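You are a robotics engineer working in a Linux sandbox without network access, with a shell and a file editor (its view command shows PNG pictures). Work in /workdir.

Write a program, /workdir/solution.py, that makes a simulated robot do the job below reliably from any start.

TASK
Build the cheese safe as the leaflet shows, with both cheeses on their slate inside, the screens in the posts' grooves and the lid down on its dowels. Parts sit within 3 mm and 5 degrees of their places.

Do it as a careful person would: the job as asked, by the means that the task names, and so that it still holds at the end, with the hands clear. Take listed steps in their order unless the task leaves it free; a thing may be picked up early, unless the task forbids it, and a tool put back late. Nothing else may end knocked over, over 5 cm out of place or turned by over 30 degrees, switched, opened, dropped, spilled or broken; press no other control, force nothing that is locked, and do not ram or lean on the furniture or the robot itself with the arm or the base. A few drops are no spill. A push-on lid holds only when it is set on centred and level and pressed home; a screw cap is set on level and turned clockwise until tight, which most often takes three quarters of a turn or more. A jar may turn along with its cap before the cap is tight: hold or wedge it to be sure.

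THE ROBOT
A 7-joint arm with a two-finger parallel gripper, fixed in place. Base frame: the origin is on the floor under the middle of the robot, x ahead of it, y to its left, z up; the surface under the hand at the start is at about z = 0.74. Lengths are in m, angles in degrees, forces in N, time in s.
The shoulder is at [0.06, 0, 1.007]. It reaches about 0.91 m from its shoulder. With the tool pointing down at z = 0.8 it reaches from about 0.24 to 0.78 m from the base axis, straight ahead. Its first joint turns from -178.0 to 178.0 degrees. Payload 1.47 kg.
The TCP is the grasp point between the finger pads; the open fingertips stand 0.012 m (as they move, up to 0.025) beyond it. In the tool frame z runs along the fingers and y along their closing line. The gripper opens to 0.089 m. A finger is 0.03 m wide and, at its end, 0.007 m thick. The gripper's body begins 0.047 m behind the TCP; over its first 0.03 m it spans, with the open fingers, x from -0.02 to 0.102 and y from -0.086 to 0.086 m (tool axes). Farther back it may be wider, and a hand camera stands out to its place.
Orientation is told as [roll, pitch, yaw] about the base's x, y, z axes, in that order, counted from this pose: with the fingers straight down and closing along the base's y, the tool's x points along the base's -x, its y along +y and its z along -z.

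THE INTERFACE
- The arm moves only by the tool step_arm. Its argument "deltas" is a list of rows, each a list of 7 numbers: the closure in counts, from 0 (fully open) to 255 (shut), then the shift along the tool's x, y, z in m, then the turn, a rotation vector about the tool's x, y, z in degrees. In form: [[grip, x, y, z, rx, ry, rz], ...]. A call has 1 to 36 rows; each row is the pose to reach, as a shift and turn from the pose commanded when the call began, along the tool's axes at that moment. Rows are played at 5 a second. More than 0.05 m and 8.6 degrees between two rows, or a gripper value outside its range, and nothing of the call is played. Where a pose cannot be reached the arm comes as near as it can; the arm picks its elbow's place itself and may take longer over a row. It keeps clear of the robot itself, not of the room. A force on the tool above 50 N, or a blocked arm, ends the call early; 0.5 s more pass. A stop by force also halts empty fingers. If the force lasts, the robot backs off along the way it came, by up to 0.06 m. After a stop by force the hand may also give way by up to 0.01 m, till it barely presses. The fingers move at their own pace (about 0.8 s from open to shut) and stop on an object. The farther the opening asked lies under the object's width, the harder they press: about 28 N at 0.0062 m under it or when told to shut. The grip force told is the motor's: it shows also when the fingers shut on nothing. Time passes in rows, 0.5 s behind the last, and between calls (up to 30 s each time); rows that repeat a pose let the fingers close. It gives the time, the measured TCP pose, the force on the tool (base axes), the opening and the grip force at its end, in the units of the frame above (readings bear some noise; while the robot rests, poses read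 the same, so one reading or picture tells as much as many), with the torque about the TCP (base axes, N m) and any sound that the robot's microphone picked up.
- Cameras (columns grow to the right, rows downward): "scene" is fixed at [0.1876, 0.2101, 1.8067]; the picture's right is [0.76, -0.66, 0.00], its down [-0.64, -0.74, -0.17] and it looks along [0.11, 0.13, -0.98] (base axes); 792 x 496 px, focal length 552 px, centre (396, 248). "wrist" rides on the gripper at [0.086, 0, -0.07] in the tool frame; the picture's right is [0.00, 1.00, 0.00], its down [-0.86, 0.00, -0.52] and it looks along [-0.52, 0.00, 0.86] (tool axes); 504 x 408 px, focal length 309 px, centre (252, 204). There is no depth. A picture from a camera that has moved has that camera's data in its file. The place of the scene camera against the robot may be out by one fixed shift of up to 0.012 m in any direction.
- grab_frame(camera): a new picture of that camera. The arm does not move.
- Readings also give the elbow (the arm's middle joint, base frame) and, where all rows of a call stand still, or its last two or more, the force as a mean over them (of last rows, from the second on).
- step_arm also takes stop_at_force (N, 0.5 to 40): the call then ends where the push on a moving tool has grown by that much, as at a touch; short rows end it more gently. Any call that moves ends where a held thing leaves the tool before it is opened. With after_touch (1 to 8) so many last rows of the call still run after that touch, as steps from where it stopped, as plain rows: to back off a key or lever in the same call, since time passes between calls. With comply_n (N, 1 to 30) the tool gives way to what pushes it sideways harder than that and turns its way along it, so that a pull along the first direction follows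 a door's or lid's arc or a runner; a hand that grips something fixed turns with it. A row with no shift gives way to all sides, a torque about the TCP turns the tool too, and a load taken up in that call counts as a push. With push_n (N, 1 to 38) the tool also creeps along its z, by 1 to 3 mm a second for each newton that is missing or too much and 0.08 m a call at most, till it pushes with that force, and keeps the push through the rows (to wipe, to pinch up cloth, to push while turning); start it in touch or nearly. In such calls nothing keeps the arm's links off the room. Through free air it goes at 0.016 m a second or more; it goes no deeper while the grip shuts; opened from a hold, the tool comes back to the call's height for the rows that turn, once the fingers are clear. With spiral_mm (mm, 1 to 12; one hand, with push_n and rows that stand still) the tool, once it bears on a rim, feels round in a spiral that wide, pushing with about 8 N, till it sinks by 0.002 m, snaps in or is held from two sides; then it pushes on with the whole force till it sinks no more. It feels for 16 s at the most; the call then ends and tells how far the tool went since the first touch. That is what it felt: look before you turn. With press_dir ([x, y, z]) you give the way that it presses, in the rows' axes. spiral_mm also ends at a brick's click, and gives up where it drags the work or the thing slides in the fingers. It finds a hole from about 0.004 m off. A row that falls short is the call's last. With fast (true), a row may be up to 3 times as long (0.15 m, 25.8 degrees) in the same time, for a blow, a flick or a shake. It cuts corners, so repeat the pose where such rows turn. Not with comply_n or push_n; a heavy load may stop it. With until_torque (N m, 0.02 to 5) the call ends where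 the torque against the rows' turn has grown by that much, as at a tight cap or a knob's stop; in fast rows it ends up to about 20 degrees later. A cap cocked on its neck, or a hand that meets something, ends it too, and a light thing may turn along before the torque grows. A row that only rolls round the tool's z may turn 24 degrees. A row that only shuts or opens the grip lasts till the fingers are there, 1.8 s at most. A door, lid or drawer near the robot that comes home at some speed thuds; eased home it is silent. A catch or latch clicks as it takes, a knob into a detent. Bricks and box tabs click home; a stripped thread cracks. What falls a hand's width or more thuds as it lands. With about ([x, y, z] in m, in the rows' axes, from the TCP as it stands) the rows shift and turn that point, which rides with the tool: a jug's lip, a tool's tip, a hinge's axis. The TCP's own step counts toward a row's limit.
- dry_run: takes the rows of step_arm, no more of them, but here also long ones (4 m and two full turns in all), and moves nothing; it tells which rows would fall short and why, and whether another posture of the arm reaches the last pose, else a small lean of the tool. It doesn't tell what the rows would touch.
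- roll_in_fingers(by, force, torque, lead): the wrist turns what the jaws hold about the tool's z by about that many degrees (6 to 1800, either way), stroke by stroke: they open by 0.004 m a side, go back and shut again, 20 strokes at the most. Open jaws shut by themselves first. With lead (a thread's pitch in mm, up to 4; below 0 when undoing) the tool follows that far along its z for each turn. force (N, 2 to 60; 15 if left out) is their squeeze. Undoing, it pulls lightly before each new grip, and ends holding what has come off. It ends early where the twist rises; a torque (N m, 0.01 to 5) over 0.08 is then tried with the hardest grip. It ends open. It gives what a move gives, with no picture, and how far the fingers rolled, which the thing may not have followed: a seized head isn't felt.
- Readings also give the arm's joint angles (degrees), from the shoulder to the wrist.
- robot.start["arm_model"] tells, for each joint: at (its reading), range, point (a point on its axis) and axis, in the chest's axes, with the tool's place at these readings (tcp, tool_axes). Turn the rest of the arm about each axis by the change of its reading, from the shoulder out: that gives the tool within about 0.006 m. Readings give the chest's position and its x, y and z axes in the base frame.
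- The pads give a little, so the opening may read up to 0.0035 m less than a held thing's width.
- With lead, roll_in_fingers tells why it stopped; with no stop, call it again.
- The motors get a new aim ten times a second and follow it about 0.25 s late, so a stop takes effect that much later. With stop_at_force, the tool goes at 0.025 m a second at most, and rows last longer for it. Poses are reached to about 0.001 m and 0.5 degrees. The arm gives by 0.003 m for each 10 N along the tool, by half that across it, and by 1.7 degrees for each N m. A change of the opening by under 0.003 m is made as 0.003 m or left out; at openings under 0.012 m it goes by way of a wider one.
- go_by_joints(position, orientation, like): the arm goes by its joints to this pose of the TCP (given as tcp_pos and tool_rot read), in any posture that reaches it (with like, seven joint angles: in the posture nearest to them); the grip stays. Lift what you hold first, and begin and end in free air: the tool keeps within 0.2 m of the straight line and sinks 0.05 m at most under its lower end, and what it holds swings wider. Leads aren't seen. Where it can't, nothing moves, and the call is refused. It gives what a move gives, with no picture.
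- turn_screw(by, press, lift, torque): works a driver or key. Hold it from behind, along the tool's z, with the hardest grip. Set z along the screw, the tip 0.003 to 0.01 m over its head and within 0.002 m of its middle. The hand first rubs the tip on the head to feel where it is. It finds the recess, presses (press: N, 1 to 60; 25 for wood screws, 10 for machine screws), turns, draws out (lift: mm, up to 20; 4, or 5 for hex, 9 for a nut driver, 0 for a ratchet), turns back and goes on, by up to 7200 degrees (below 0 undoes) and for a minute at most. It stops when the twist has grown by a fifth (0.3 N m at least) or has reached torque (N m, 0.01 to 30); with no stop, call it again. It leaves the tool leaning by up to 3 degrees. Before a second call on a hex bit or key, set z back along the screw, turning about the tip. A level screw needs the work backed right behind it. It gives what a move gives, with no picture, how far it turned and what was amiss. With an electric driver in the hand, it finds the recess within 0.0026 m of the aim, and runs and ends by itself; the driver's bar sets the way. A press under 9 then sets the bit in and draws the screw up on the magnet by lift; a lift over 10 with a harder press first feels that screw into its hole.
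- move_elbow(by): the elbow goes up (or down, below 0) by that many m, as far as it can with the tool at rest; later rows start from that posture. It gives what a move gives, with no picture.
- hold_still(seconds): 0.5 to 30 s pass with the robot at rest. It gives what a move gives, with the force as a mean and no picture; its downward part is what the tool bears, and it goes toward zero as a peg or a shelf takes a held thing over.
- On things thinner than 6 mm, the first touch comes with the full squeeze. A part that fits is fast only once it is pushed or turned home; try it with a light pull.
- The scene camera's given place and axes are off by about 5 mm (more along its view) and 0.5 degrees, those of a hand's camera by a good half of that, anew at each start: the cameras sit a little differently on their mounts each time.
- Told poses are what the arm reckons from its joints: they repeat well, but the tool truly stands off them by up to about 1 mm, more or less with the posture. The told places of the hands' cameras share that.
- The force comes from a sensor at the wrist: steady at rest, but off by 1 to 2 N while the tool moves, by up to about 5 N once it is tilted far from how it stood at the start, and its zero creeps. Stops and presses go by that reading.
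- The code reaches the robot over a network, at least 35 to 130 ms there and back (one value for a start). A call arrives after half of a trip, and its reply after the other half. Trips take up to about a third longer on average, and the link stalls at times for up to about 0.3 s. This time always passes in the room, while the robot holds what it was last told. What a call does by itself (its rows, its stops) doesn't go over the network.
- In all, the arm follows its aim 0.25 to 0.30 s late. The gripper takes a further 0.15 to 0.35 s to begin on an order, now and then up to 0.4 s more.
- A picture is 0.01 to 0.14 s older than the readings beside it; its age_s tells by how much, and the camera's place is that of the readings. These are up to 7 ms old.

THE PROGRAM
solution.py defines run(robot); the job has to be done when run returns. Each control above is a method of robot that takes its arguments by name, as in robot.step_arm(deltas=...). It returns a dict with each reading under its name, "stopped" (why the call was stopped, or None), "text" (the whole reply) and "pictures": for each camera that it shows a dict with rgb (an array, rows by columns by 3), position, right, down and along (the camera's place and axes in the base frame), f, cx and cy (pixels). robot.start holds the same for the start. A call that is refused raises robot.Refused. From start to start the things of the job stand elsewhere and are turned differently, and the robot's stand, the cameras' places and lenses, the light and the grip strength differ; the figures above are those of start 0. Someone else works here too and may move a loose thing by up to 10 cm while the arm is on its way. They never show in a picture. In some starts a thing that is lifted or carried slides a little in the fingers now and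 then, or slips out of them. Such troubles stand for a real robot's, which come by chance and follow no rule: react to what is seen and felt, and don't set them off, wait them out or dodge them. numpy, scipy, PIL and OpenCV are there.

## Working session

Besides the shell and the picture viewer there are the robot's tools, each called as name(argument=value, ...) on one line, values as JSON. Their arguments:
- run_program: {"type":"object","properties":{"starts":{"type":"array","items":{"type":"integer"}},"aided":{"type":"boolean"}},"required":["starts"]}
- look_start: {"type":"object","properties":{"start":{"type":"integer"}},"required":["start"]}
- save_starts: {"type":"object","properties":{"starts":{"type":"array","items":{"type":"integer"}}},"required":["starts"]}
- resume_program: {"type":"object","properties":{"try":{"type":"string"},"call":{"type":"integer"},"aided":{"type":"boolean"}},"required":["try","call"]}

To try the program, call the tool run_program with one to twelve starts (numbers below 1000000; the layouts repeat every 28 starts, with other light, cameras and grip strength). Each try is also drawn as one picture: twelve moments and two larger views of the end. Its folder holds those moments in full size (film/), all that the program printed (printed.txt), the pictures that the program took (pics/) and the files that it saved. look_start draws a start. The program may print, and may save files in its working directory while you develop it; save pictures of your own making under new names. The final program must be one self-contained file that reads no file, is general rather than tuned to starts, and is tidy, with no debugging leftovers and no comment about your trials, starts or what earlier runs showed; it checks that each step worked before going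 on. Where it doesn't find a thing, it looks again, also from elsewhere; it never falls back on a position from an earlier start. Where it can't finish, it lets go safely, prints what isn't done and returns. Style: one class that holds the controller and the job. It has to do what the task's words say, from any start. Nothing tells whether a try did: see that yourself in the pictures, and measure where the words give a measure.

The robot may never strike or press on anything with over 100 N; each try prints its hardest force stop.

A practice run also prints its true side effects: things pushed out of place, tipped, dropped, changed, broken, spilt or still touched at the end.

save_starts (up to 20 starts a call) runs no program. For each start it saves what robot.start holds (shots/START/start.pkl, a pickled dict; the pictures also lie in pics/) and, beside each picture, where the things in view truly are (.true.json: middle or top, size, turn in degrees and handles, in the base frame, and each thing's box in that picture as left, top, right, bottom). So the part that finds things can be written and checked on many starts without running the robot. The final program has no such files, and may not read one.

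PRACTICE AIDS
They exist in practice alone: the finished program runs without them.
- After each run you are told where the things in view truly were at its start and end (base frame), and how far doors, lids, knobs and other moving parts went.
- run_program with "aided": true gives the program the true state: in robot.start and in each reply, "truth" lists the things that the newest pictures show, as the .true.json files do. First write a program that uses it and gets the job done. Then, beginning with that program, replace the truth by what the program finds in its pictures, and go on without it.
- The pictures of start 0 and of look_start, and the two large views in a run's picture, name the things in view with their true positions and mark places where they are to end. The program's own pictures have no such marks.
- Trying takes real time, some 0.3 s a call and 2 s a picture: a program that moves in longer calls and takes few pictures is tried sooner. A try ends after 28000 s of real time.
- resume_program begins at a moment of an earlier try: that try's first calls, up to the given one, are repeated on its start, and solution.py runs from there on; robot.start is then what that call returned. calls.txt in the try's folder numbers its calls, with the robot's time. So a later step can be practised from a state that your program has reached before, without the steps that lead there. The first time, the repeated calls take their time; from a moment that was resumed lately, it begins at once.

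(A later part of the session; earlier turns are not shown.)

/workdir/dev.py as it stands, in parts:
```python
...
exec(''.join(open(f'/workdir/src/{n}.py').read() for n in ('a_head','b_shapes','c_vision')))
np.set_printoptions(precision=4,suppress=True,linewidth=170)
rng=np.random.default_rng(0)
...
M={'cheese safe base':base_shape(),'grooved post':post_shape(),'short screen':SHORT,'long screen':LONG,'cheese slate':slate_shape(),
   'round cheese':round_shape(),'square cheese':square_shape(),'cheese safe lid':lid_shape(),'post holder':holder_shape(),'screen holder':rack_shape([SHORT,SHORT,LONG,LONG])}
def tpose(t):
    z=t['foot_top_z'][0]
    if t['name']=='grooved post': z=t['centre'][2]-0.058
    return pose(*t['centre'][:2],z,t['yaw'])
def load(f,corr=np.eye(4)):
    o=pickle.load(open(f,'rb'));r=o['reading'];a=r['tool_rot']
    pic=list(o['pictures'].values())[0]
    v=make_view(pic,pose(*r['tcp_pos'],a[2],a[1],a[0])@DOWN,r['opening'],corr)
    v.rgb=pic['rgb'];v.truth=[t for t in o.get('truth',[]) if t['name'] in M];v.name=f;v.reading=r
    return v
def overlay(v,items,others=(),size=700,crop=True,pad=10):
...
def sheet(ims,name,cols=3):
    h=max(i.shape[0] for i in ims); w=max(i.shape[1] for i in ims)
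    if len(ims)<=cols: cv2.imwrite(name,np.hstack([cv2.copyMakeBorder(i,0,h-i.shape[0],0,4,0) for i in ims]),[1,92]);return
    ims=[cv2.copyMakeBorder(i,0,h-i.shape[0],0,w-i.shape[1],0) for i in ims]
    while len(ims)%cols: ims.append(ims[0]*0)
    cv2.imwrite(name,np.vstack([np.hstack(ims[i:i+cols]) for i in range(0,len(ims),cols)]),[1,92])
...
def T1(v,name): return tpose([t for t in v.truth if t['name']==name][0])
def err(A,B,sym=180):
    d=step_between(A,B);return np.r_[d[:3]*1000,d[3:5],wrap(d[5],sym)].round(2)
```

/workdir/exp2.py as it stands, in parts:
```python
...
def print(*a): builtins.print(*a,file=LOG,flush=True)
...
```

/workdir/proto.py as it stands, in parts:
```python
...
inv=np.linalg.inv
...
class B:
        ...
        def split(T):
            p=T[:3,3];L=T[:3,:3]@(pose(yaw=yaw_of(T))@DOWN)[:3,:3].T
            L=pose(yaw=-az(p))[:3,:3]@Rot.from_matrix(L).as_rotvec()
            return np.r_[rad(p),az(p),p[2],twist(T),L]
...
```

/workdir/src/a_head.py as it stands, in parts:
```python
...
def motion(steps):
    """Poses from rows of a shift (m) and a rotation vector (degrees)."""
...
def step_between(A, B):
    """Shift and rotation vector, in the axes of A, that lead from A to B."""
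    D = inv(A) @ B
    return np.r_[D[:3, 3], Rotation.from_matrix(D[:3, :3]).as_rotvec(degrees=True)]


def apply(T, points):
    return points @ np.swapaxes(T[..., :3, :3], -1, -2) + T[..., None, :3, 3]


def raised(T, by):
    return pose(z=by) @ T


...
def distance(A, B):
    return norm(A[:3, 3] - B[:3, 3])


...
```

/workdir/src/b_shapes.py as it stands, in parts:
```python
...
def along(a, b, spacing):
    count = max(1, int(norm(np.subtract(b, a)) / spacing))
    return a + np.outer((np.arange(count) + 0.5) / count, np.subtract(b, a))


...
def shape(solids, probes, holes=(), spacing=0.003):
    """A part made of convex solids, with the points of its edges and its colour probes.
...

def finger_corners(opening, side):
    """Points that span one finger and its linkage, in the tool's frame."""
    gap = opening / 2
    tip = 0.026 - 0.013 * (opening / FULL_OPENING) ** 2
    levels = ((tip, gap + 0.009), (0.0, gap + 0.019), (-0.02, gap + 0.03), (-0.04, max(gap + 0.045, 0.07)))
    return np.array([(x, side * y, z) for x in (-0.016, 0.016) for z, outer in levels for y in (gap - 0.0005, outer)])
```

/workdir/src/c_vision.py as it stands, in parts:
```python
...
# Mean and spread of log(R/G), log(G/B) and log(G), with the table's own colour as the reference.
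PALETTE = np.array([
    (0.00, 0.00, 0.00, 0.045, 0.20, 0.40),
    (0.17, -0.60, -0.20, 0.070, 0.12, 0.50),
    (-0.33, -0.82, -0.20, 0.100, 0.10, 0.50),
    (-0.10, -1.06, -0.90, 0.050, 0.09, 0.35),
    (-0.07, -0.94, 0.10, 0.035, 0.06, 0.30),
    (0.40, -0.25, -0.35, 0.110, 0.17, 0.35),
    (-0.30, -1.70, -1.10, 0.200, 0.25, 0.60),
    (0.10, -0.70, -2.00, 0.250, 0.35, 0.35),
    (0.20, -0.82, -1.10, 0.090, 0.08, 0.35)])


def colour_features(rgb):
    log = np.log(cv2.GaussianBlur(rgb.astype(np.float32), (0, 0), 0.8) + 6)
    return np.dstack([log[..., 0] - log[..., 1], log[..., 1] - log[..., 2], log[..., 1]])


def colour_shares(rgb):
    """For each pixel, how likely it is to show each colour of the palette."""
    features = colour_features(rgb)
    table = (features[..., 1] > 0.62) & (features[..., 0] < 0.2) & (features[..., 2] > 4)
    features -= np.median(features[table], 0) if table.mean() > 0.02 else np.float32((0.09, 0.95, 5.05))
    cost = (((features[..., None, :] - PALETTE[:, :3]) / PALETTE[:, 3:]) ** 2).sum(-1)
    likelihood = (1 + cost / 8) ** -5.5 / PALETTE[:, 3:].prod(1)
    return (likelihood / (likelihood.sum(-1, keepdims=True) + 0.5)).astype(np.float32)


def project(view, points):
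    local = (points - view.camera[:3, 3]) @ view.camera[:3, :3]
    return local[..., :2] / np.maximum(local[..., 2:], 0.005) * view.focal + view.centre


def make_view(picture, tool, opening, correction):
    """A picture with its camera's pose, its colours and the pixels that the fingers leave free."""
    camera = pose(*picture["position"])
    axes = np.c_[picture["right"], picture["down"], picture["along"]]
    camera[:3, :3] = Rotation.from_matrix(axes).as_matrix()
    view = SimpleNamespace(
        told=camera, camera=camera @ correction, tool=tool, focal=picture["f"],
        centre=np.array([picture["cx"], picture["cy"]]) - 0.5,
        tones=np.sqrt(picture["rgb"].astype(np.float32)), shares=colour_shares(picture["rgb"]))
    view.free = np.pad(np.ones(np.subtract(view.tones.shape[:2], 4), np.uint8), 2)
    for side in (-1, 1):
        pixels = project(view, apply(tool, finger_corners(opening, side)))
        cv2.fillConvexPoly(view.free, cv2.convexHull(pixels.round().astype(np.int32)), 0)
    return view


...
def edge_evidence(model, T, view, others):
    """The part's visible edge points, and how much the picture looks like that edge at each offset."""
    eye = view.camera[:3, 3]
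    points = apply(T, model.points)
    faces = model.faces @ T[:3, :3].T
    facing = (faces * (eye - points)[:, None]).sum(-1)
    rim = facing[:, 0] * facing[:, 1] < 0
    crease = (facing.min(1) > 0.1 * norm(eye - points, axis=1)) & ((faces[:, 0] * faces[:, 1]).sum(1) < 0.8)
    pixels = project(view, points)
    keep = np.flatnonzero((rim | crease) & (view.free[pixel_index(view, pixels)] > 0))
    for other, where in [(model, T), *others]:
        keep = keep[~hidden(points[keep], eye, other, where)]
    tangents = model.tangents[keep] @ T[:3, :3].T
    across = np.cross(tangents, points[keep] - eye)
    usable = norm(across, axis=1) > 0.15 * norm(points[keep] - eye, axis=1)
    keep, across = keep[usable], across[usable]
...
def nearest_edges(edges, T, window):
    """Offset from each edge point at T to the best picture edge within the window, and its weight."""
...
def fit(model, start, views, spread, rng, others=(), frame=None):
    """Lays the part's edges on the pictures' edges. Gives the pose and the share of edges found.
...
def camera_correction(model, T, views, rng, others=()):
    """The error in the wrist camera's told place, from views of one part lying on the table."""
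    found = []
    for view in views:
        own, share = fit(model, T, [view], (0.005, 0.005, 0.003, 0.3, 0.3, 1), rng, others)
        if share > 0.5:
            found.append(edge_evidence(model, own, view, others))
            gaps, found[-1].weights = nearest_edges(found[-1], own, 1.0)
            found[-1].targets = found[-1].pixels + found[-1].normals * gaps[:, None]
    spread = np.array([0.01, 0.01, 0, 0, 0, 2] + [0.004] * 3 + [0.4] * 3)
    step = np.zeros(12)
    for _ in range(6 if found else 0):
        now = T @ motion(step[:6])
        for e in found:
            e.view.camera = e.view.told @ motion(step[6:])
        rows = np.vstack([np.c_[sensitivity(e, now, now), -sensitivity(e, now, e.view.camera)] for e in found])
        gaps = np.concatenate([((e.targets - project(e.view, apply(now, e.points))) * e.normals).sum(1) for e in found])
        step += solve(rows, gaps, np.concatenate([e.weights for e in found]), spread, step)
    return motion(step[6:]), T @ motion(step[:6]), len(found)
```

View /workdir/v/m.jpg

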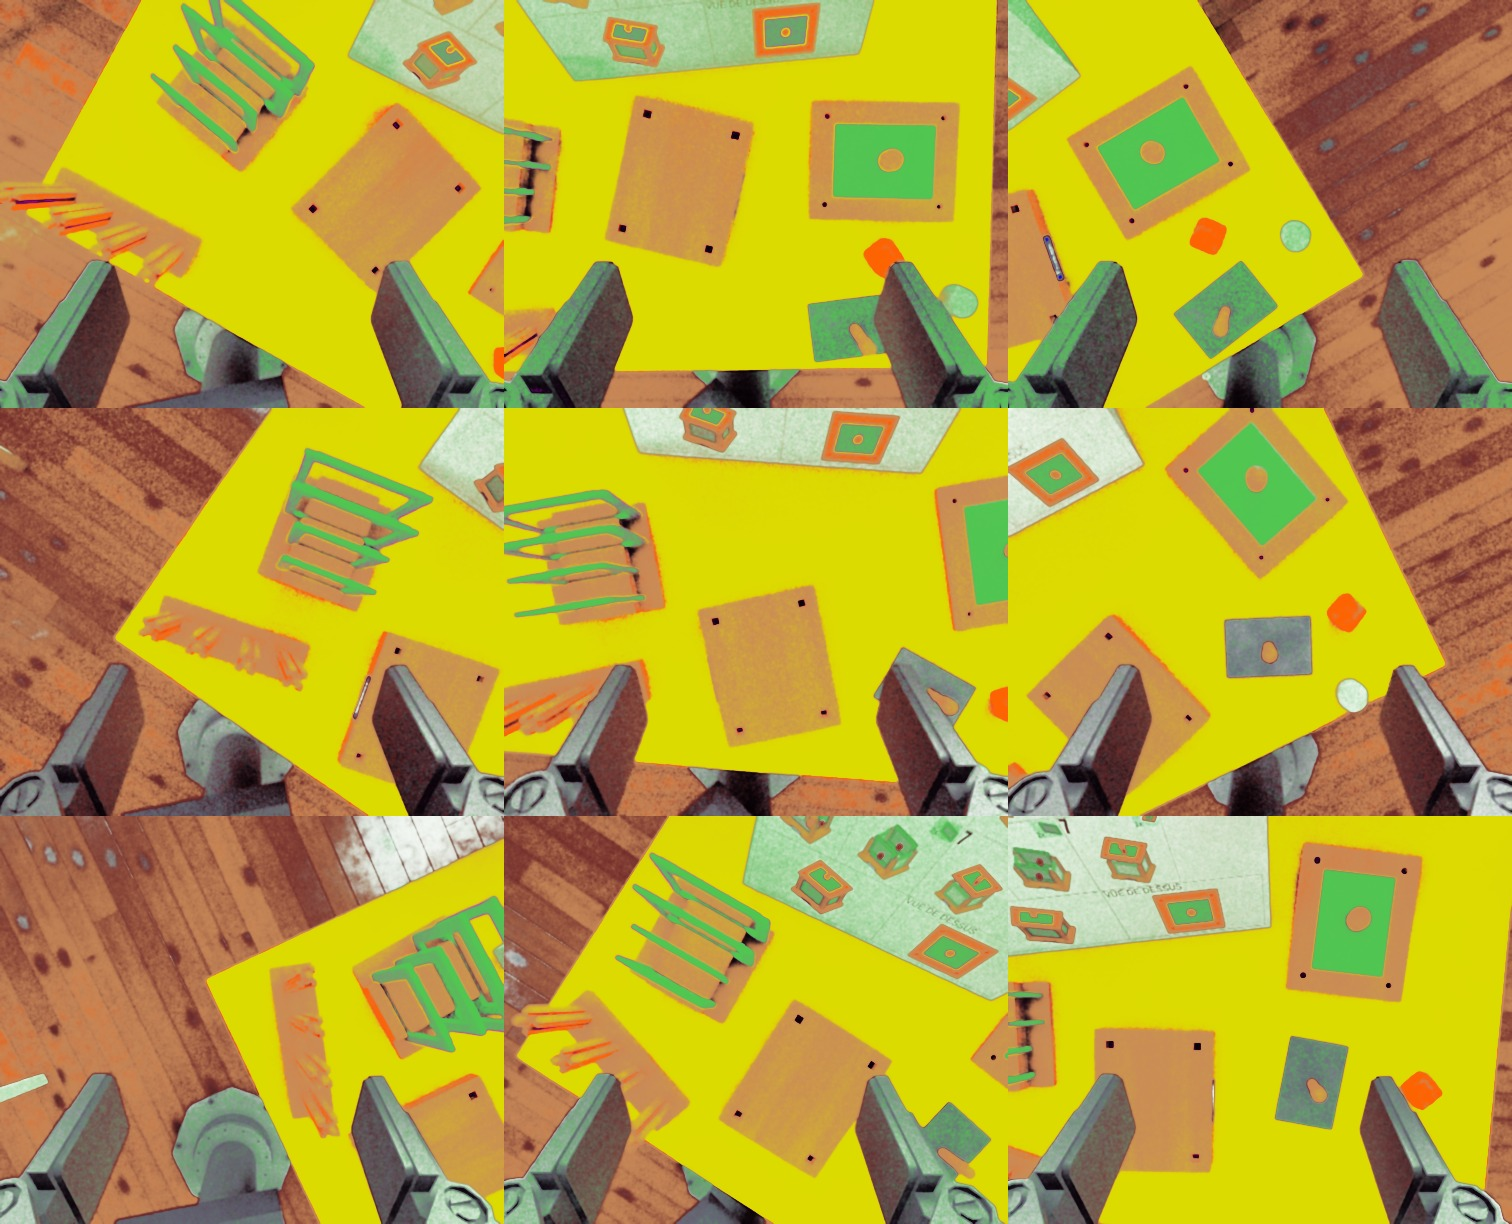

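```bash
cd /workdir && python - <<'EOF'
s=open('dev.py').read()
s=s.replace("np.set_printoptions","_shape=shape\ndef shape(solids,*a,**k):\n    m=_shape(solids,*a,**k);m.solid_colours=[-1 if s[0] is None else s[0] for s in solids];return m\nnp.set_printoptions",1)
s+='''
def calib(d):
    f=f'{d}/corr.npy'
    if not os.path.exists(f):
        names=('S0','S1','S2','C0','C1','C2') if '013' in d else ('S45','00b','00c','00e','01c','01e','02c','03c','02e','03e')
        vs=[load(f'{d}/{n}.pkl') for n in names if os.path.exists(f'{d}/{n}.pkl')]
        B=[T1(v,'cheese safe base') for v in vs if any(t['name']=='cheese safe base' for t in v.truth)][0]
        np.save(f,camera_correction(M['cheese safe base'],B,vs,rng)[0])
    return np.load(f)
'''
open('dev.py','w').write(s)
EOF
cat > t2.py <<'EOF'
from dev import *
data=[]
def label(v,st=3):
    H,W=v.free.shape;yy,xx=np.mgrid[0:H:st,0:W:st];d=np.c_[(np.c_[xx.ravel(),yy.ravel()]-v.centre)/v.focal,np.ones(xx.size)]@v.camera[:3,:3].T
    eye=v.camera[:3,3];depth=np.full(len(d),9.);lab=np.full(len(d),-2)
    for t in v.truth:
        if t['tilt']: continue
        m=M[t['name']];B=inv(tpose(t));a=apply(B,eye[None])@m.planes[:,:3].T+m.planes[:,3];b=(d@B[:3,:3].T)@m.planes[:,:3].T
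        c=-a/(b+1e-12);en=np.maximum.reduceat(np.where(b<0,c,0),m.first_planes,1);le=np.minimum.reduceat(np.where(b<0,9,c),m.first_planes,1)
        z=np.where(le>en,en,9);k=z.argmin(1);z=z.min(1);up=z<depth;depth[up]=z[up];lab[up]=np.array(m.solid_colours)[k[up]]
    lab=lab.reshape(xx.shape);lab[v.free[::st,::st]==0]=-1
    L=lab.astype(np.float32);k=np.ones((3,3),np.uint8);lab[cv2.erode(L,k)!=cv2.dilate(L,k)]=-1
    return lab
for d in sorted(glob.glob('runs/013*'))+[f'runs/011_start{k}' for k in (1,2,3,4,8,10,11,12,13)]:
    C=calib(d)
    for n in ('S0','S1','S2','C0','C2','00a','02a','03e','04a','04e','05a','06a','06e','07a','09a','10e','11a','S45'):
        f=f'{d}/{n}.pkl'
        if not os.path.exists(f): continue
        v=load(f,C);F=colour_features(v.rgb);tb=(F[...,1]>0.62)&(F[...,0]<0.2)&(F[...,2]>4)
        ref=np.median(F[tb],0);lab=label(v);F=F[::3,::3]
        hull=np.zeros(tb.shape,np.uint8);tbo=cv2.morphologyEx(tb.astype(np.uint8),cv2.MORPH_OPEN,np.ones((5,5)));
        if not tbo.any(): continue
        cv2.fillConvexPoly(hull,cv2.convexHull(cv2.findNonZero(tbo)),1);hull=cv2.dilate(hull,np.ones((15,15)))
        lab[(lab==-2)&(hull[::3,::3]==0)&(F[...,0]>0.12)&(F[...,2]-ref[2]<-0.3)]=8
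        lab[(lab==-2)&(cv2.erode(tbo,np.ones((5,5)))[::3,::3]>0)]=0
        data.append((f,ref,tb.mean(),{k:F[lab==k][rng.permutation((lab==k).sum())[:150]] for k in range(9)}))
pickle.dump(data,open('coldata.pkl','wb'))
refs=np.array([d[1] for d in data]);print(len(data),refs.mean(0),refs.std(0),refs.min(0),refs.max(0),np.percentile([d[2] for d in data],[0,2,10]))
for k in range(9):
    X=np.vstack([d[3][k] for d in data]);Rf=np.vstack([np.tile(d[1],(len(d[3][k]),1)) for d in data])
    if len(X)==0: continue
    for nm,Y in (('abs',X),('rel',X-Rf)):
        p=np.percentile(Y,[2.5,50,97.5],axis=0);print(k,nm,len(X),p[1].round(3),((p[2]-p[0])/4).round(3),'lo',p[0].round(2),'hi',p[2].round(2))
EOF
python t2.py
cat > t3.py <<'EOF'
from dev import *
ims=[]
for s in (20,22):
    d=f'runs/013_start{s}';C=calib(d)
    vs=[load(f'{d}/{n}.pkl',C) for n in ('S0','S1','S2','C0','C1','C2')]
    B=T1(vs[3],'cheese safe base')
    for v in vs:
        ims.append(overlay(v,[(M['cheese safe base'],B)],size=400));print(v.name,v.reading['joint angles'],v.reading['tcp_pos'],err(np.eye(4),inv(v.tool)@v.told))
sheet(ims,'v/m.jpg',4)
EOF
python t3.py
```

```text
164 [0.1479 0.8377 5.0844] [0.0207 0.0363 0.1073] [0.1005 0.7563 4.8441] [0.1942 0.941  5.2926] [0.0534 0.0867 0.1698]
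0 abs 24600 [0.15  0.841 5.092] [0.023 0.07  0.141] lo [0.1  0.68 4.75] hi [0.19 0.96 5.32]
0 rel 24600 [-0.001  0.005  0.01 ] [0.021 0.062 0.112] lo [-0.04 -0.14 -0.27] hi [0.05 0.1  0.18]
1 abs 23712 [0.227 0.36  4.933] [0.053 0.091 0.344] lo [0.15 0.25 3.84] hi [0.36 0.62 5.22]
1 rel 23712 [ 0.078 -0.478 -0.142] [0.049 0.09  0.318] lo [ 0.01 -0.58 -1.2 ] hi [ 0.21 -0.22  0.07]
2 abs 16017 [-0.132  0.179  4.834] [0.043 0.064 0.245] lo [-0.19  0.09  4.21] hi [-0.01  0.35  5.19]
2 rel 16017 [-0.279 -0.657 -0.236] [0.042 0.059 0.225] lo [-0.33 -0.74 -0.85] hi [-0.16 -0.5   0.05]
3 abs 13297 [ 0.008 -0.014  4.269] [0.031 0.037 0.233] lo [-0.04 -0.07  3.61] hi [0.08 0.08 4.55]
3 rel 13297 [-0.138 -0.847 -0.809] [0.026 0.033 0.188] lo [-0.19 -0.9  -1.38] hi [-0.08 -0.77 -0.63]
4 abs 7099 [0.058 0.106 5.222] [0.029 0.044 0.202] lo [0.01 0.05 4.65] hi [0.13 0.22 5.46]
4 rel 7099 [-0.093 -0.73   0.154] [0.023 0.043 0.16 ] lo [-0.13 -0.79 -0.33] hi [-0.04 -0.62  0.31]
5 abs 6966 [0.465 0.639 4.695] [0.08  0.073 0.268] lo [0.3  0.49 4.04] hi [0.62 0.78 5.11]
5 rel 6966 [ 0.319 -0.192 -0.349] [0.07  0.064 0.223] lo [ 0.17 -0.33 -0.97] hi [ 0.45 -0.07 -0.08]
8 abs 21340 [0.322 0.249 4.147] [0.068 0.211 0.296] lo [0.14 0.08 3.53] hi [0.42 0.92 4.71]
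8 rel 21340 [ 0.176 -0.583 -0.959] [0.069 0.206 0.303] lo [-0.01 -0.76 -1.56] hi [ 0.27  0.06 -0.35]
runs/013_start20/S0.pkl [48.4, -14.6, 26.5, 117.5, 9.9, 47.9, -7.1] [0.1681, 0.5082, 1.1098] [ 87.05  -0.54 -70.03 -24.55 -24.35  87.73]
runs/013_start20/S1.pkl [32.4, -13.2, 13.1, 117.6, 4.9, 47.3, -3.4] [0.4148, 0.3808, 1.11] [ 86.54  -0.85 -69.65 -24.54 -24.29  87.66]
runs/013_start20/S2.pkl [16.5, -12.8, -0.4, 117.5, -0.4, 47.1, 0.1] [0.5604, 0.1441, 1.1105] [ 87.04  -0.59 -69.53 -24.48 -24.27  87.75]
runs/013_start20/C0.pkl [44.0, 22.5, 25.3, 85.9, -9.8, 74.1, -80.8] [0.3121, 0.5201, 0.9907] [ 87.01  -0.3  -69.7  -24.45 -24.58  87.7 ]
runs/013_start20/C1.pkl [59.3, 20.2, -1.4, 86.9, 0.5, 72.7, 86.6] [0.3644, 0.4907, 0.9902] [ 86.5   -0.67 -69.9  -24.32 -24.35  87.69]
runs/013_start20/C2.pkl [51.4, 29.1, 12.5, 86.0, -6.6, 65.5, 4.0] [0.3526, 0.531, 0.9202] [ 87.29  -0.72 -69.75 -24.47 -24.32  87.78]
runs/013_start22/S0.pkl [48.8, -14.5, 26.1, 117.5, 9.9, 47.6, -6.9] [0.1685, 0.5087, 1.1098] [ 86.81  -0.46 -69.62 -24.42 -24.41  87.57]
runs/013_start22/S1.pkl [32.9, -13.0, 12.7, 117.1, 4.8, 47.8, -3.8] [0.4146, 0.3809, 1.1108] [ 86.9   -0.48 -69.94 -24.38 -24.34  87.61]
runs/013_start22/S2.pkl [16.9, -12.9, -0.9, 117.6, -0.1, 47.4, 0.1] [0.5592, 0.1428, 1.11] [ 86.77  -0.92 -69.92 -24.44 -24.31  87.6 ]
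runs/013_start22/C0.pkl [35.3, 15.2, 16.5, 94.8, -4.9, 70.7, -83.5] [0.4171, 0.4173, 0.9891] [ 86.81  -0.71 -69.71 -24.4  -24.45  87.59]
runs/013_start22/C1.pkl [44.7, 14.6, -1.6, 94.8, 0.5, 70.5, 86.5] [0.4604, 0.3767, 0.9897] [ 86.88  -0.83 -69.8  -24.42 -24.37  87.58]
runs/013_start22/C2.pkl [41.0, 23.1, 6.4, 94.5, -2.9, 62.6, 2.1] [0.4588, 0.4185, 0.9198] [ 86.39  -0.81 -69.95 -24.44 -24.33  87.6 ]
```

View /workdir/v/m.jpg

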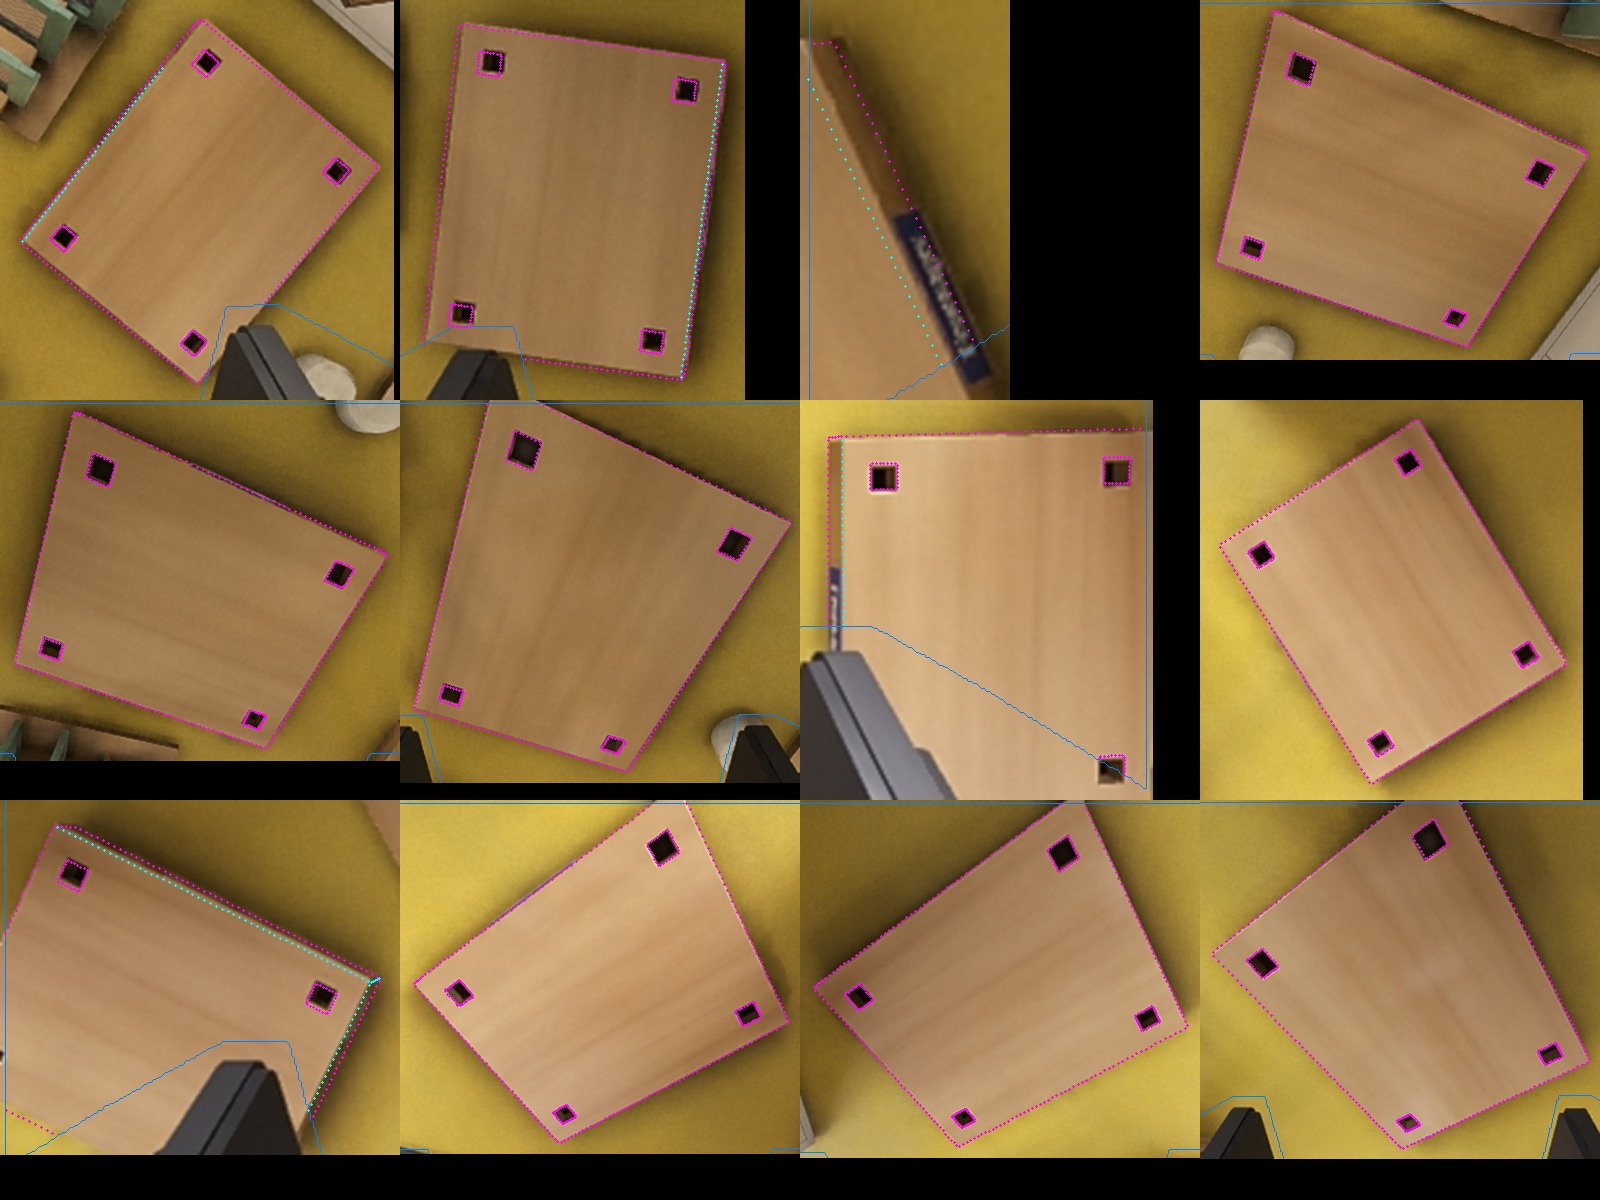

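```bash
cd /workdir && python - <<'EOF'
s=open('src/c_vision.py').read()
a=s.index("PALETTE = ");b=s.index("def colour_features")
s=s[:a]+'''PALETTE = np.array([
    (0.00, 0.00, 0.00, 0.025, 0.090, 0.25),
    (0.09, -0.46, -0.20, 0.050, 0.085, 0.35),
    (-0.27, -0.65, -0.28, 0.055, 0.065, 0.30),
    (-0.14, -0.85, -0.88, 0.032, 0.045, 0.22),
    (-0.09, -0.72, 0.10, 0.028, 0.050, 0.20),
    (0.32, -0.19, -0.38, 0.070, 0.070, 0.27),
    (-0.25, -1.30, -1.10, 0.120, 0.150, 0.45),
    (0.00, -0.70, -1.80, 0.150, 0.250, 0.30),
    (0.17, -0.61, -0.95, 0.070, 0.060, 0.30)])


'''+s[b:]
s=s.replace("(features[..., 1] > 0.62) & (features[..., 0] < 0.2) & (features[..., 2] > 4)","(features[..., 1] > 0.66) & (features[..., 0] < 0.25) & (features[..., 2] > 4.2)").replace("(0.09, 0.95, 5.05)","(0.15, 0.84, 5.08)")
open('src/c_vision.py','w').write(s)
EOF
cat > t4.py <<'EOF'
from dev import *
from scipy.optimize import least_squares
base=M['cheese safe base']
for d in sorted(glob.glob('runs/013*')):
    C=calib(d)
    vs=[load(f'{d}/{n}.pkl',C) for n in ('S0','S1','S2','C0','C1','C2')]
    B=T1(vs[3],'cheese safe base');obs=[]
    for v in vs:
        own,q=fit(base,B,[v],(0.005,0.005,0.003,1,1,1),rng)
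        if q<.5: continue
        e=edge_evidence(base,own,v,[]);g,w=nearest_edges(e,own,1.);obs.append((v,e,e.pixels+e.normals*g[:,None],w))
    mount=np.mean([step_between(np.eye(4),inv(v.tool)@v.told) for v in vs],0)
    def res(z,free,usetool=False):
        x=np.zeros(15);x[free]=z;T=B@motion([x[0],x[1],0,0,0,x[2]]);out=[]
        for v,e,tg,w in obs:
            K=(v.tool@motion(mount) if usetool else v.told)@motion(x[3:9]);l=apply(inv(K)@raised(T,x[13]),e.points);xy=l[:,:2]/l[:,2:]
            uv=xy*(1+x[10]*(xy**2).sum(1,keepdims=True))*v.focal*(1+x[9])+v.centre+x[11:13]
            out.append(((uv-tg)*e.normals).sum(1)*np.sqrt(w))
        return np.concatenate(out)
    print(d,vs[0].focal)
    for nm,fr,ut in (('6',[],0),('f',[9],0),('k',[10],0),('fk',[9,10],0),('fk tool',[9,10],1),('fkc',[9,10,11,12],0)):
        free=list(range(9))+fr;o=least_squares(res,np.zeros(len(free)),args=(free,ut),loss='soft_l1',f_scale=.2,x_scale='jac')
        print('   %-8s'%nm,'%.1f'%o.cost,(o.x[3:6]*1000).round(1),o.x[6:9].round(2),o.x[9:].round(4),end=' |' if nm in('6','k','fk tool') else '\n')
EOF
python t4.py
```

```text
runs/013_start14 309.1
   6        40.7 [1.5 2.6 4.3] [ 0.21 -0.05 -0.1 ] [] |   f        40.6 [1.5 2.6 4.5] [ 0.21 -0.05 -0.1 ] [-0.0007]
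   k        40.5 [1.5 2.6 4.4] [ 0.21 -0.05 -0.1 ] [-0.0015] |   fk       40.5 [1.5 2.6 4.4] [ 0.21 -0.05 -0.1 ] [-0.0001 -0.0014]
   fk tool  38.5 [1.9 2.5 4.1] [ 0.23 -0.09 -0.08] [ 0.0014 -0.0044] |   fkc      40.4 [1.5 2.6 4.6] [ 0.27 -0.07 -0.1 ] [-0.0005 -0.0012 -0.1318 -0.3546]
runs/013_start15 309.1
   6        42.8 [-1.5  1.1 -2.9] [-0.09 -0.15 -0.06] [] |   f        41.9 [-1.5  1.  -3.7] [-0.11 -0.15 -0.05] [0.0027]
   k        42.8 [-1.5  1.1 -2.9] [-0.09 -0.15 -0.06] [0.0007] |   fk       41.8 [-1.5  1.1 -3.7] [-0.11 -0.15 -0.06] [ 0.0032 -0.0014]
   fk tool  43.1 [-1.9  1.4 -3.8] [-0.09 -0.07 -0.06] [ 0.0039 -0.0007] |   fkc      40.3 [-1.4  1.  -2.2] [ 0.16 -0.13 -0.06] [-0.001  -0.0011  0.1472 -1.6242]
runs/013_start16 309.1
   6        46.5 [ 5.   1.2 -4.9] [ 0.17  0.26 -0.46] [] |   f        46.3 [ 5.   1.1 -5.4] [ 0.15  0.26 -0.47] [0.0016]
   k        46.2 [ 5.1  1.3 -4.7] [ 0.18  0.24 -0.45] [-0.0025] |   fk       45.6 [ 5.1  1.2 -5.5] [ 0.16  0.24 -0.46] [ 0.003  -0.0044]
   fk tool  47.5 [ 5.2  1.3 -5.6] [ 0.2   0.22 -0.47] [ 0.0034 -0.0059] |   fkc      45.4 [ 5.2  1.1 -5.2] [ 0.22  0.29 -0.48] [ 0.002  -0.0033  0.3418 -0.4302]
runs/013_start17 309.1
   6        28.3 [-0.5 -0.5  4. ] [-0.08 -0.17 -0.06] [] |   f        27.1 [-0.4 -0.6  3.1] [-0.1  -0.18 -0.06] [0.0031]
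   k        28.2 [-0.5 -0.6  3.9] [-0.08 -0.18 -0.06] [0.0015] |   fk       27.1 [-0.5 -0.6  3.1] [-0.1  -0.18 -0.06] [ 0.0034 -0.0011]
   fk tool  27.4 [-0.6 -0.2  2.8] [-0.04 -0.16 -0.02] [0.0041 0.0012] |   fkc      26.6 [-0.4 -0.7  3.7] [ 0.01 -0.16 -0.06] [ 0.0018 -0.0006  0.1257 -0.7089]
runs/013_start18 309.1
   6        28.8 [ 1.5  0.6 -2.8] [-0.16  0.03  0.01] [] |   f        28.4 [ 1.5  0.6 -3.2] [-0.16  0.03  0.02] [0.0015]
   k        28.7 [ 1.5  0.6 -2.7] [-0.16  0.02  0.01] [-0.001] |   fk       28.0 [ 1.5  0.6 -3.2] [-0.16  0.02  0.01] [ 0.0022 -0.0029]
   fk tool  33.4 [ 1.7  0.4 -3.6] [-0.16  0.03  0.04] [ 0.0035 -0.0038] |   fkc      27.4 [ 1.5  0.6 -2.4] [0.02 0.03 0.01] [-0.0002 -0.0021  0.0337 -1.0693]
runs/013_start19 309.1
   6        26.0 [ 2.1  5.5 -5.4] [0.02 0.09 0.13] [] |   f        26.0 [ 2.1  5.5 -5.5] [0.02 0.09 0.14] [0.0005]
   k        25.9 [ 2.1  5.5 -5.3] [0.02 0.08 0.13] [-0.0011] |   fk       25.7 [ 2.1  5.5 -5.6] [0.02 0.08 0.13] [ 0.0012 -0.002 ]
   fk tool  32.9 [ 2.6  5.3 -6.3] [0.01 0.04 0.02] [ 0.0035 -0.002 ] |   fkc      25.1 [ 2.   5.5 -5. ] [0.12 0.02 0.13] [-0.0001 -0.0022 -0.5027 -0.6349]
runs/013_start20 309.1
   6        90.0 [ 2.2  2.  -2. ] [ 0.03 -0.38 -0.04] [] |   f        89.5 [ 2.2  2.2 -2.5] [ 0.04 -0.37 -0.04] [0.0017]
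   k        87.2 [ 2.   2.1 -2.8] [ 0.05 -0.35 -0.05] [0.0102] |   fk       87.0 [ 2.   2.  -2.4] [ 0.04 -0.35 -0.05] [-0.0017  0.0125]
   fk tool  80.4 [ 0.7  0.9 -3.1] [-0.17 -0.2  -0.12] [0.0022 0.0057] |   fkc      82.9 [ 2.2  1.9 -1.8] [ 0.41 -0.05 -0.06] [-0.0052  0.0262  1.972  -2.085 ]
runs/013_start21 309.1
   6        29.0 [-0.2  3.9  4.9] [-0.06 -0.18 -0.29] [] |   f        28.4 [-0.2  4.   4.3] [-0.06 -0.2  -0.28] [0.0018]
   k        28.0 [-0.1  3.9  4.6] [-0.07 -0.21 -0.28] [0.0038] |   fk       27.9 [-0.1  3.9  4.4] [-0.07 -0.21 -0.27] [0.0008 0.0031]
   fk tool  28.8 [-0.6  4.3  4.7] [-0.06 -0.14 -0.23] [0.0009 0.    ] |   fkc      27.2 [-0.2  3.8  4.7] [ 0.04 -0.29 -0.27] [ 0.0001  0.004  -0.5338 -0.694 ]
runs/013_start22 309.1
   6        58.9 [ 4.7 -0.9 -1.3] [-0.35 -0.3   0.01] [] |   f        58.5 [ 4.6 -0.8 -1.8] [-0.33 -0.3   0.01] [0.0018]
   k        58.8 [ 4.6 -0.9 -1.4] [-0.34 -0.3   0.02] [0.0011] |   fk       58.5 [ 4.6 -0.8 -1.8] [-0.33 -0.3   0.01] [ 0.0019 -0.0003]
   fk tool  59.9 [ 4.4  0.3 -1.6] [-0.16 -0.29  0.02] [0.0009 0.002 ] |   fkc      58.1 [ 4.7 -0.8 -1.8] [-0.33 -0.24  0.02] [ 0.0019 -0.0004  0.4893  0.0284]
runs/013_start23 309.1
   6        47.3 [ 1.8  1.2 -1.2] [0.12 0.09 0.04] [] |   f        47.3 [ 1.8  1.2 -1.3] [0.12 0.09 0.04] [0.0003]
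   k        47.3 [ 1.8  1.2 -1.3] [0.12 0.08 0.04] [0.0011] |   fk       47.3 [ 1.8  1.2 -1.3] [0.12 0.08 0.04] [0.0001 0.001 ]
   fk tool  52.2 [ 2.1  0.4 -1.4] [0.04 0.02 0.04] [ 0.0004 -0.0001] |   fkc      44.8 [1.9 1.  0.2] [0.51 0.13 0.05] [-0.0047  0.006   0.4345 -2.3667]
```

```bash
cd /workdir && cat > t5.py <<'EOF'
from dev import *
base=M['cheese safe base']
for s in (19,20,22,23):
    d=f'runs/013_start{s}'
    vs=[load(f'{d}/{n}.pkl') for n in ('S0','S1','S2','C0','C1','C2')]
    B=T1(vs[3],'cheese safe base')
    C,B2,n=camera_correction(base,B,vs[3:],rng);print(d,err(np.eye(4),C),err(B,B2))
    for v in vs:
        v.camera=v.told@C
        own,q=fit(base,B2,[v],(0.004,0.004,0.003,0,0,1),rng)
        o=pickle.load(open(v.name,'rb'))
        print('  ',v.name[-6:],err(B2,own),round(q,2),o['pictures']['wrist']['age_s'],o['reading']['t'],[(t['name'][-5:],err(tpose(t),fit(M[t['name']],tpose(t),[v],(0.004,0.004,0,0,0,1),rng)[0])[:2]) for t in v.truth if t['name'] in ('cheese slate','cheese safe lid')])
EOF
python t5.py; cat runs/013_start20/calls.txt | cut -c1-200
```

```text
runs/013_start19 [ 1.69  4.79 -5.46 -0.11  0.17  0.06] [0.09 0.34 0.   0.   0.   0.11]
   S0.pkl [ 0.02 -0.34  0.83  0.    0.   -0.01] 0.92 0.053 3.6 [('slate', array([0., 0.])), ('e lid', array([0.36, 1.43]))]
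   S1.pkl [-0.47 -0.18  0.42  0.    0.   -0.07] 0.98 0.046 6.7 [('slate', array([ 0.01, -0.47])), ('e lid', array([-0.45, -0.11]))]
   S2.pkl [-0.97  0.01 -0.25  0.    0.   -0.11] 0.76 0.02 9.7 [('slate', array([-0.28, -0.89])), ('e lid', array([-0.07, -0.74]))]
   C0.pkl [ 0.01 -0.04 -0.38  0.    0.    0.03] 0.9 0.024 15.1 [('slate', array([0.14, 0.36])), ('e lid', array([-1.82,  0.86]))]
   C1.pkl [ 0.05 -0.02  0.11  0.    0.   -0.02] 0.88 0.034 22.0 [('slate', array([0., 0.])), ('e lid', array([-0., -0.]))]
   C2.pkl [-0.02 -0.03  0.1   0.    0.   -0.01] 0.98 0.023 26.3 [('slate', array([-0.1 , -0.74])), ('e lid', array([-1.13,  1.08]))]
runs/013_start20 [ 0.49  2.15 -2.03  0.05 -0.06 -0.08] [ 0.65  0.04  0.    0.    0.   -0.31]
   S0.pkl [ 1.09 -1.37  0.6   0.    0.   -0.06] 0.97 0.019 2.9 [('slate', array([0., 0.])), ('e lid', array([1.73, 1.4 ]))]
   S1.pkl [ 0.38 -1.09 -0.89  0.    0.    0.03] 0.95 0.024 6.0 [('slate', array([-2.15, -1.05])), ('e lid', array([2.23, 0.96]))]
   S2.pkl [-0.11  9.07  3.86  0.    0.    0.66] 0.88 0.043 9.0 [('slate', array([-2.01, -0.53])), ('e lid', array([2.13, 0.45]))]
   C0.pkl [-0.12 -0.04  0.22  0.    0.    0.  ] 0.96 0.023 14.6 [('slate', array([-1.87, -1.16])), ('e lid', array([-0.74,  0.65]))]
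   C1.pkl [-0.11  0.13 -0.15  0.    0.    0.03] 0.92 0.05 21.0 [('slate', array([0., 0.])), ('e lid', array([-0., -0.]))]
   C2.pkl [ 0.13  0.02 -0.05  0.    0.   -0.04] 0.98 0.034 25.2 [('slate', array([0., 0.])), ('e lid', array([-0.31,  0.74]))]
runs/013_start22 [ 4.47 -0.91 -1.38 -0.36 -0.23 -0.22] [ 0.22 -0.06  0.    0.    0.    0.43]
   S0.pkl [-0.88  0.54  0.5   0.    0.   -0.16] 0.88 0.045 5.4 [('slate', array([0., 0.])), ('e lid', array([0., 0.]))]
   S1.pkl [ 0.08  0.6   0.38  0.    0.   -0.04] 0.94 0.052 8.6 [('slate', array([1.76, 1.88])), ('e lid', array([ 1.11, -0.19]))]
   S2.pkl [ 0.75 -5.24 -0.64  0.    0.    0.12] 0.56 0.035 11.7 [('slate', array([1.02, 0.18])), ('e lid', array([-0.  , -0.21]))]
   C0.pkl [ 0.01  0.13 -0.18  0.    0.    0.  ] 0.96 0.032 16.9 [('slate', array([2.1 , 0.28])), ('e lid', array([0.87, 0.69]))]
   C1.pkl [ 0.07  0.   -0.17  0.    0.    0.01] 0.96 0.026 23.7 [('slate', array([0., 0.])), ('e lid', array([0., 0.]))]
   C2.pkl [-0.06 -0.08  0.13  0.    0.   -0.01] 0.97 0.046 28.4 [('slate', array([-0. , -0.3])), ('e lid', array([1.62, 0.77]))]
runs/013_start23 [ 1.84  0.69 -1.37  0.03  0.09 -0.  ] [-0.74 -0.17  0.    0.    0.    0.13]
   S0.pkl [-0.18 -0.15  0.42  0.    0.    0.01] 0.98 0.021 3.6 [('slate', array([-0.,  0.])), ('e lid', array([ 0.81, -0.57]))]
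   S1.pkl [-0.38 -0.42  0.77  0.    0.   -0.01] 0.8 0.025 6.7 [('slate', array([-0.4 ,  0.05])), ('e lid', array([ 0.64, -0.2 ]))]
   S2.pkl [-0.14 10.77  5.12  0.    0.    0.76] 0.69 0.023 9.8 [('slate', array([0.06, 0.32])), ('e lid', array([1.27, 0.32]))]
   C0.pkl [-0.03 -0.08 -0.31  0.    0.    0.  ] 0.97 0.037 15.9 [('slate', array([-0.68,  0.44])), ('e lid', array([ 0.24, -1.26]))]
   C1.pkl [-0.04  0.16 -0.45  0.    0.   -0.01] 0.93 0.034 22.6 [('slate', array([-0.,  0.])), ('e lid', array([-0., -0.]))]
   C2.pkl [0.1  0.01 0.34 0.   0.   0.  ] 0.98 0.035 27.1 [('slate', array([-0.  ,  1.18])), ('e lid', array([-0.48, -0.57]))]
1 2.2 s go_by_joints
2 2.9 s step_arm
3 3.0 s grab_frame
4 5.2 s step_arm
5 6.0 s step_arm
6 6.0 s grab_frame
7 8.2 s step_arm
8 9.0 s step_arm
9 9.1 s grab_frame
10 9.2 s grab_frame
11 13.8 s step_arm
12 14.6 s step_arm
13 14.6 s grab_frame
14 20.2 s step_arm
15 21.0 s step_arm
16 21.0 s grab_frame
17 24.4 s step_arm
18 25.2 s step_arm
19 25.3 s grab_frame
```

```bash
cd /workdir && python - <<'EOF'
s=open('src/c_vision.py').read()
s=s.replace('''        if share > 0.5:
            found.append(edge_evidence(model, own, view, others))
            gaps, found[-1].weights = nearest_edges(found[-1], own, 1.0)
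            found[-1].targets = found[-1].pixels + found[-1].normals * gaps[:, None]
''','''        edges = edge_evidence(model, own, view, others)
        if share > 0.6 and edges.rim.sum() > 250:
            gaps, edges.weights = nearest_edges(edges, own, 1.0)
            edges.targets = edges.pixels + edges.normals * gaps[:, None]
            found.append(edges)
''')
open('src/c_vision.py','w').write(s)
EOF
rm runs/*/corr.npy; cat > t6.py <<'EOF'
from dev import *
def near(v,name): return min([t for t in v.truth if t['name']==name],key=lambda t:norm(np.subtract(t['centre'],v.tool[:3,3])))
d=sys.argv[1];C=calib(d);print(err(np.eye(4),C));ims=[]
for a in sys.argv[2:]:
    n,key=a.split(':');v=load(f'{d}/{n}.pkl',C);name=[k for k in M if key.replace('_',' ') in k][0]
    t=near(v,name);T0=tpose(t);oth=[(M[u['name']],tpose(u)) for u in v.truth if u is not t]
    held=n[-1] in 'bc' and distance(T0,v.tool)<0.13
    T,q=fit(M[name],T0,[v],(.002,.002,.002 if held else 0,1*held,1*held,1),rng,oth);print(n,name,err(T0,T),round(q,2),t['tilt'])
    ims.append(overlay(v,[(M[name],T)],oth,size=780))
sheet(ims,'v/m.jpg',len(ims) if len(ims)<6 else 3)
EOF
python t6.py runs/011_start1 00a:grooved 00c:grooved 00e:grooved 07c:grooved
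```

```text
[0. 0. 0. 0. 0. 0.]
00a grooved post [0.46 1.63 0.   0.   0.   0.36] 0.77 0
00c grooved post [ 1.82  1.77 -0.81  0.58 -0.05 -0.19] 0.76 1
00e grooved post [ 1.13  0.86 -0.    0.    0.   -0.02] 0.86 0
07c grooved post [-2.17  0.57 -0.    0.    0.   -0.17] 0.67 0
```

View /workdir/v/m.jpg

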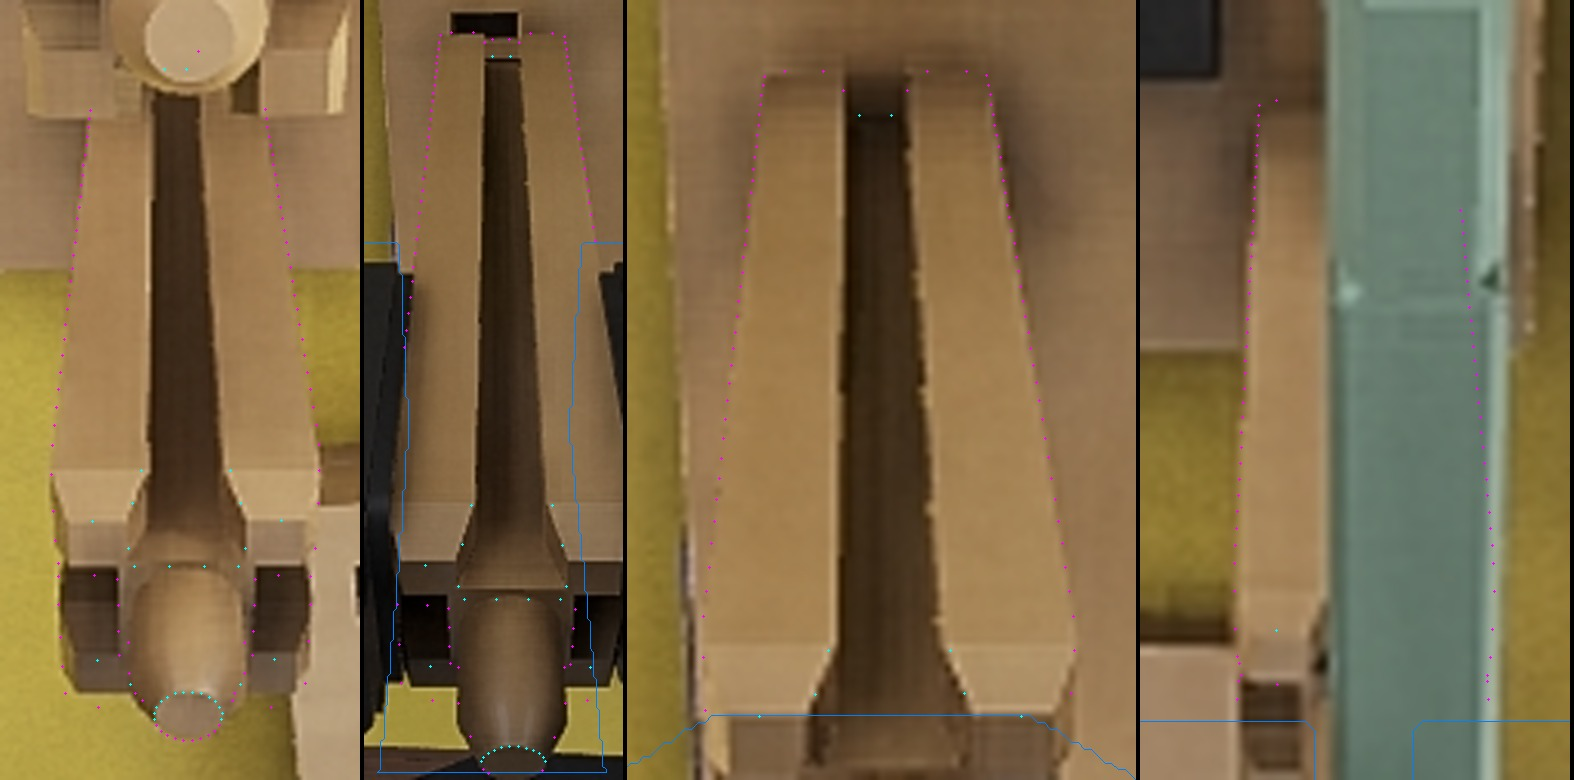

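```bash
cd /workdir && python - <<'EOF'
s=open('src/c_vision.py').read()
s=s.replace("edges.rim.sum() > 250","edges.rim.sum() > 180")
s=s.replace("(facing.min(1) > 0.1 * norm(eye - points, axis=1)) & ((faces[:, 0] * faces[:, 1]).sum(1) < 0.8)","(facing.min(1) > 0) & ((faces[:, 0] * faces[:, 1]).sum(1) < 0.8)")
s=s.replace('''    for side in (-1, 1):
        pixels = project(view, apply(tool, finger_corners(opening, side)))
''','''    for corners in finger_boxes(opening):
        pixels = project(view, apply(tool, corners))
''')
open('src/c_vision.py','w').write(s)
s=open('src/b_shapes.py').read()
a=s.index("def finger_corners")
s=s[:a]+'''def finger_boxes(opening):
    """Corners of the fingers' links in the tool's frame, from the tips back."""
    gap = opening / 2
    tip = 0.025 - 0.013 * (opening / FULL_OPENING) ** 2
    levels = ((tip, gap, gap + 0.008), (tip - 0.02, gap, gap + 0.011), (tip - 0.021, gap, gap + 0.018),
              (tip - 0.038, gap, gap + 0.026), (tip - 0.05, gap + 0.004, gap + 0.034), (-0.047, 0.02, 0.075))
    return [np.array([(x, side * y, z) for x in (-0.015, 0.015) for z, *span in pair for y in span])
            for side in (-1, 1) for pair in zip(levels, levels[1:])]

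'''
s=s.replace("count = max(1, int(norm(np.subtract(b, a)) / spacing))","count = int(np.ceil(norm(np.subtract(b, a)) / spacing))")
open('src/b_shapes.py','w').write(s)
EOF
rm -f runs/*/corr.npy; cat > t7.py <<'EOF'
from dev import *
ims=[]
for f in ('011_start1/09c','011_start1/00c','011_start1/00e','011_start1/05c','011_start1/05a','011_start1/S45'):
    d='runs/'+f.split('/')[0];v=load(f'runs/{f}.pkl',calib(d));im=(255*(v.rgb[...,::-1]/255)**.6).astype(np.uint8).copy()
    for c in cv2.findContours(v.free,cv2.RETR_LIST,cv2.CHAIN_APPROX_SIMPLE)[0]: cv2.polylines(im,[c],True,(255,128,0),1)
    ims.append(cv2.resize(im[200:],None,fx=1.5,fy=1.5))
print(err(np.eye(4),calib(d)))
sheet(ims,'v/m.jpg',2)
EOF
python t7.py
```

```text
[-1.75 -1.09 -2.26  0.1  -0.05  0.01]
```

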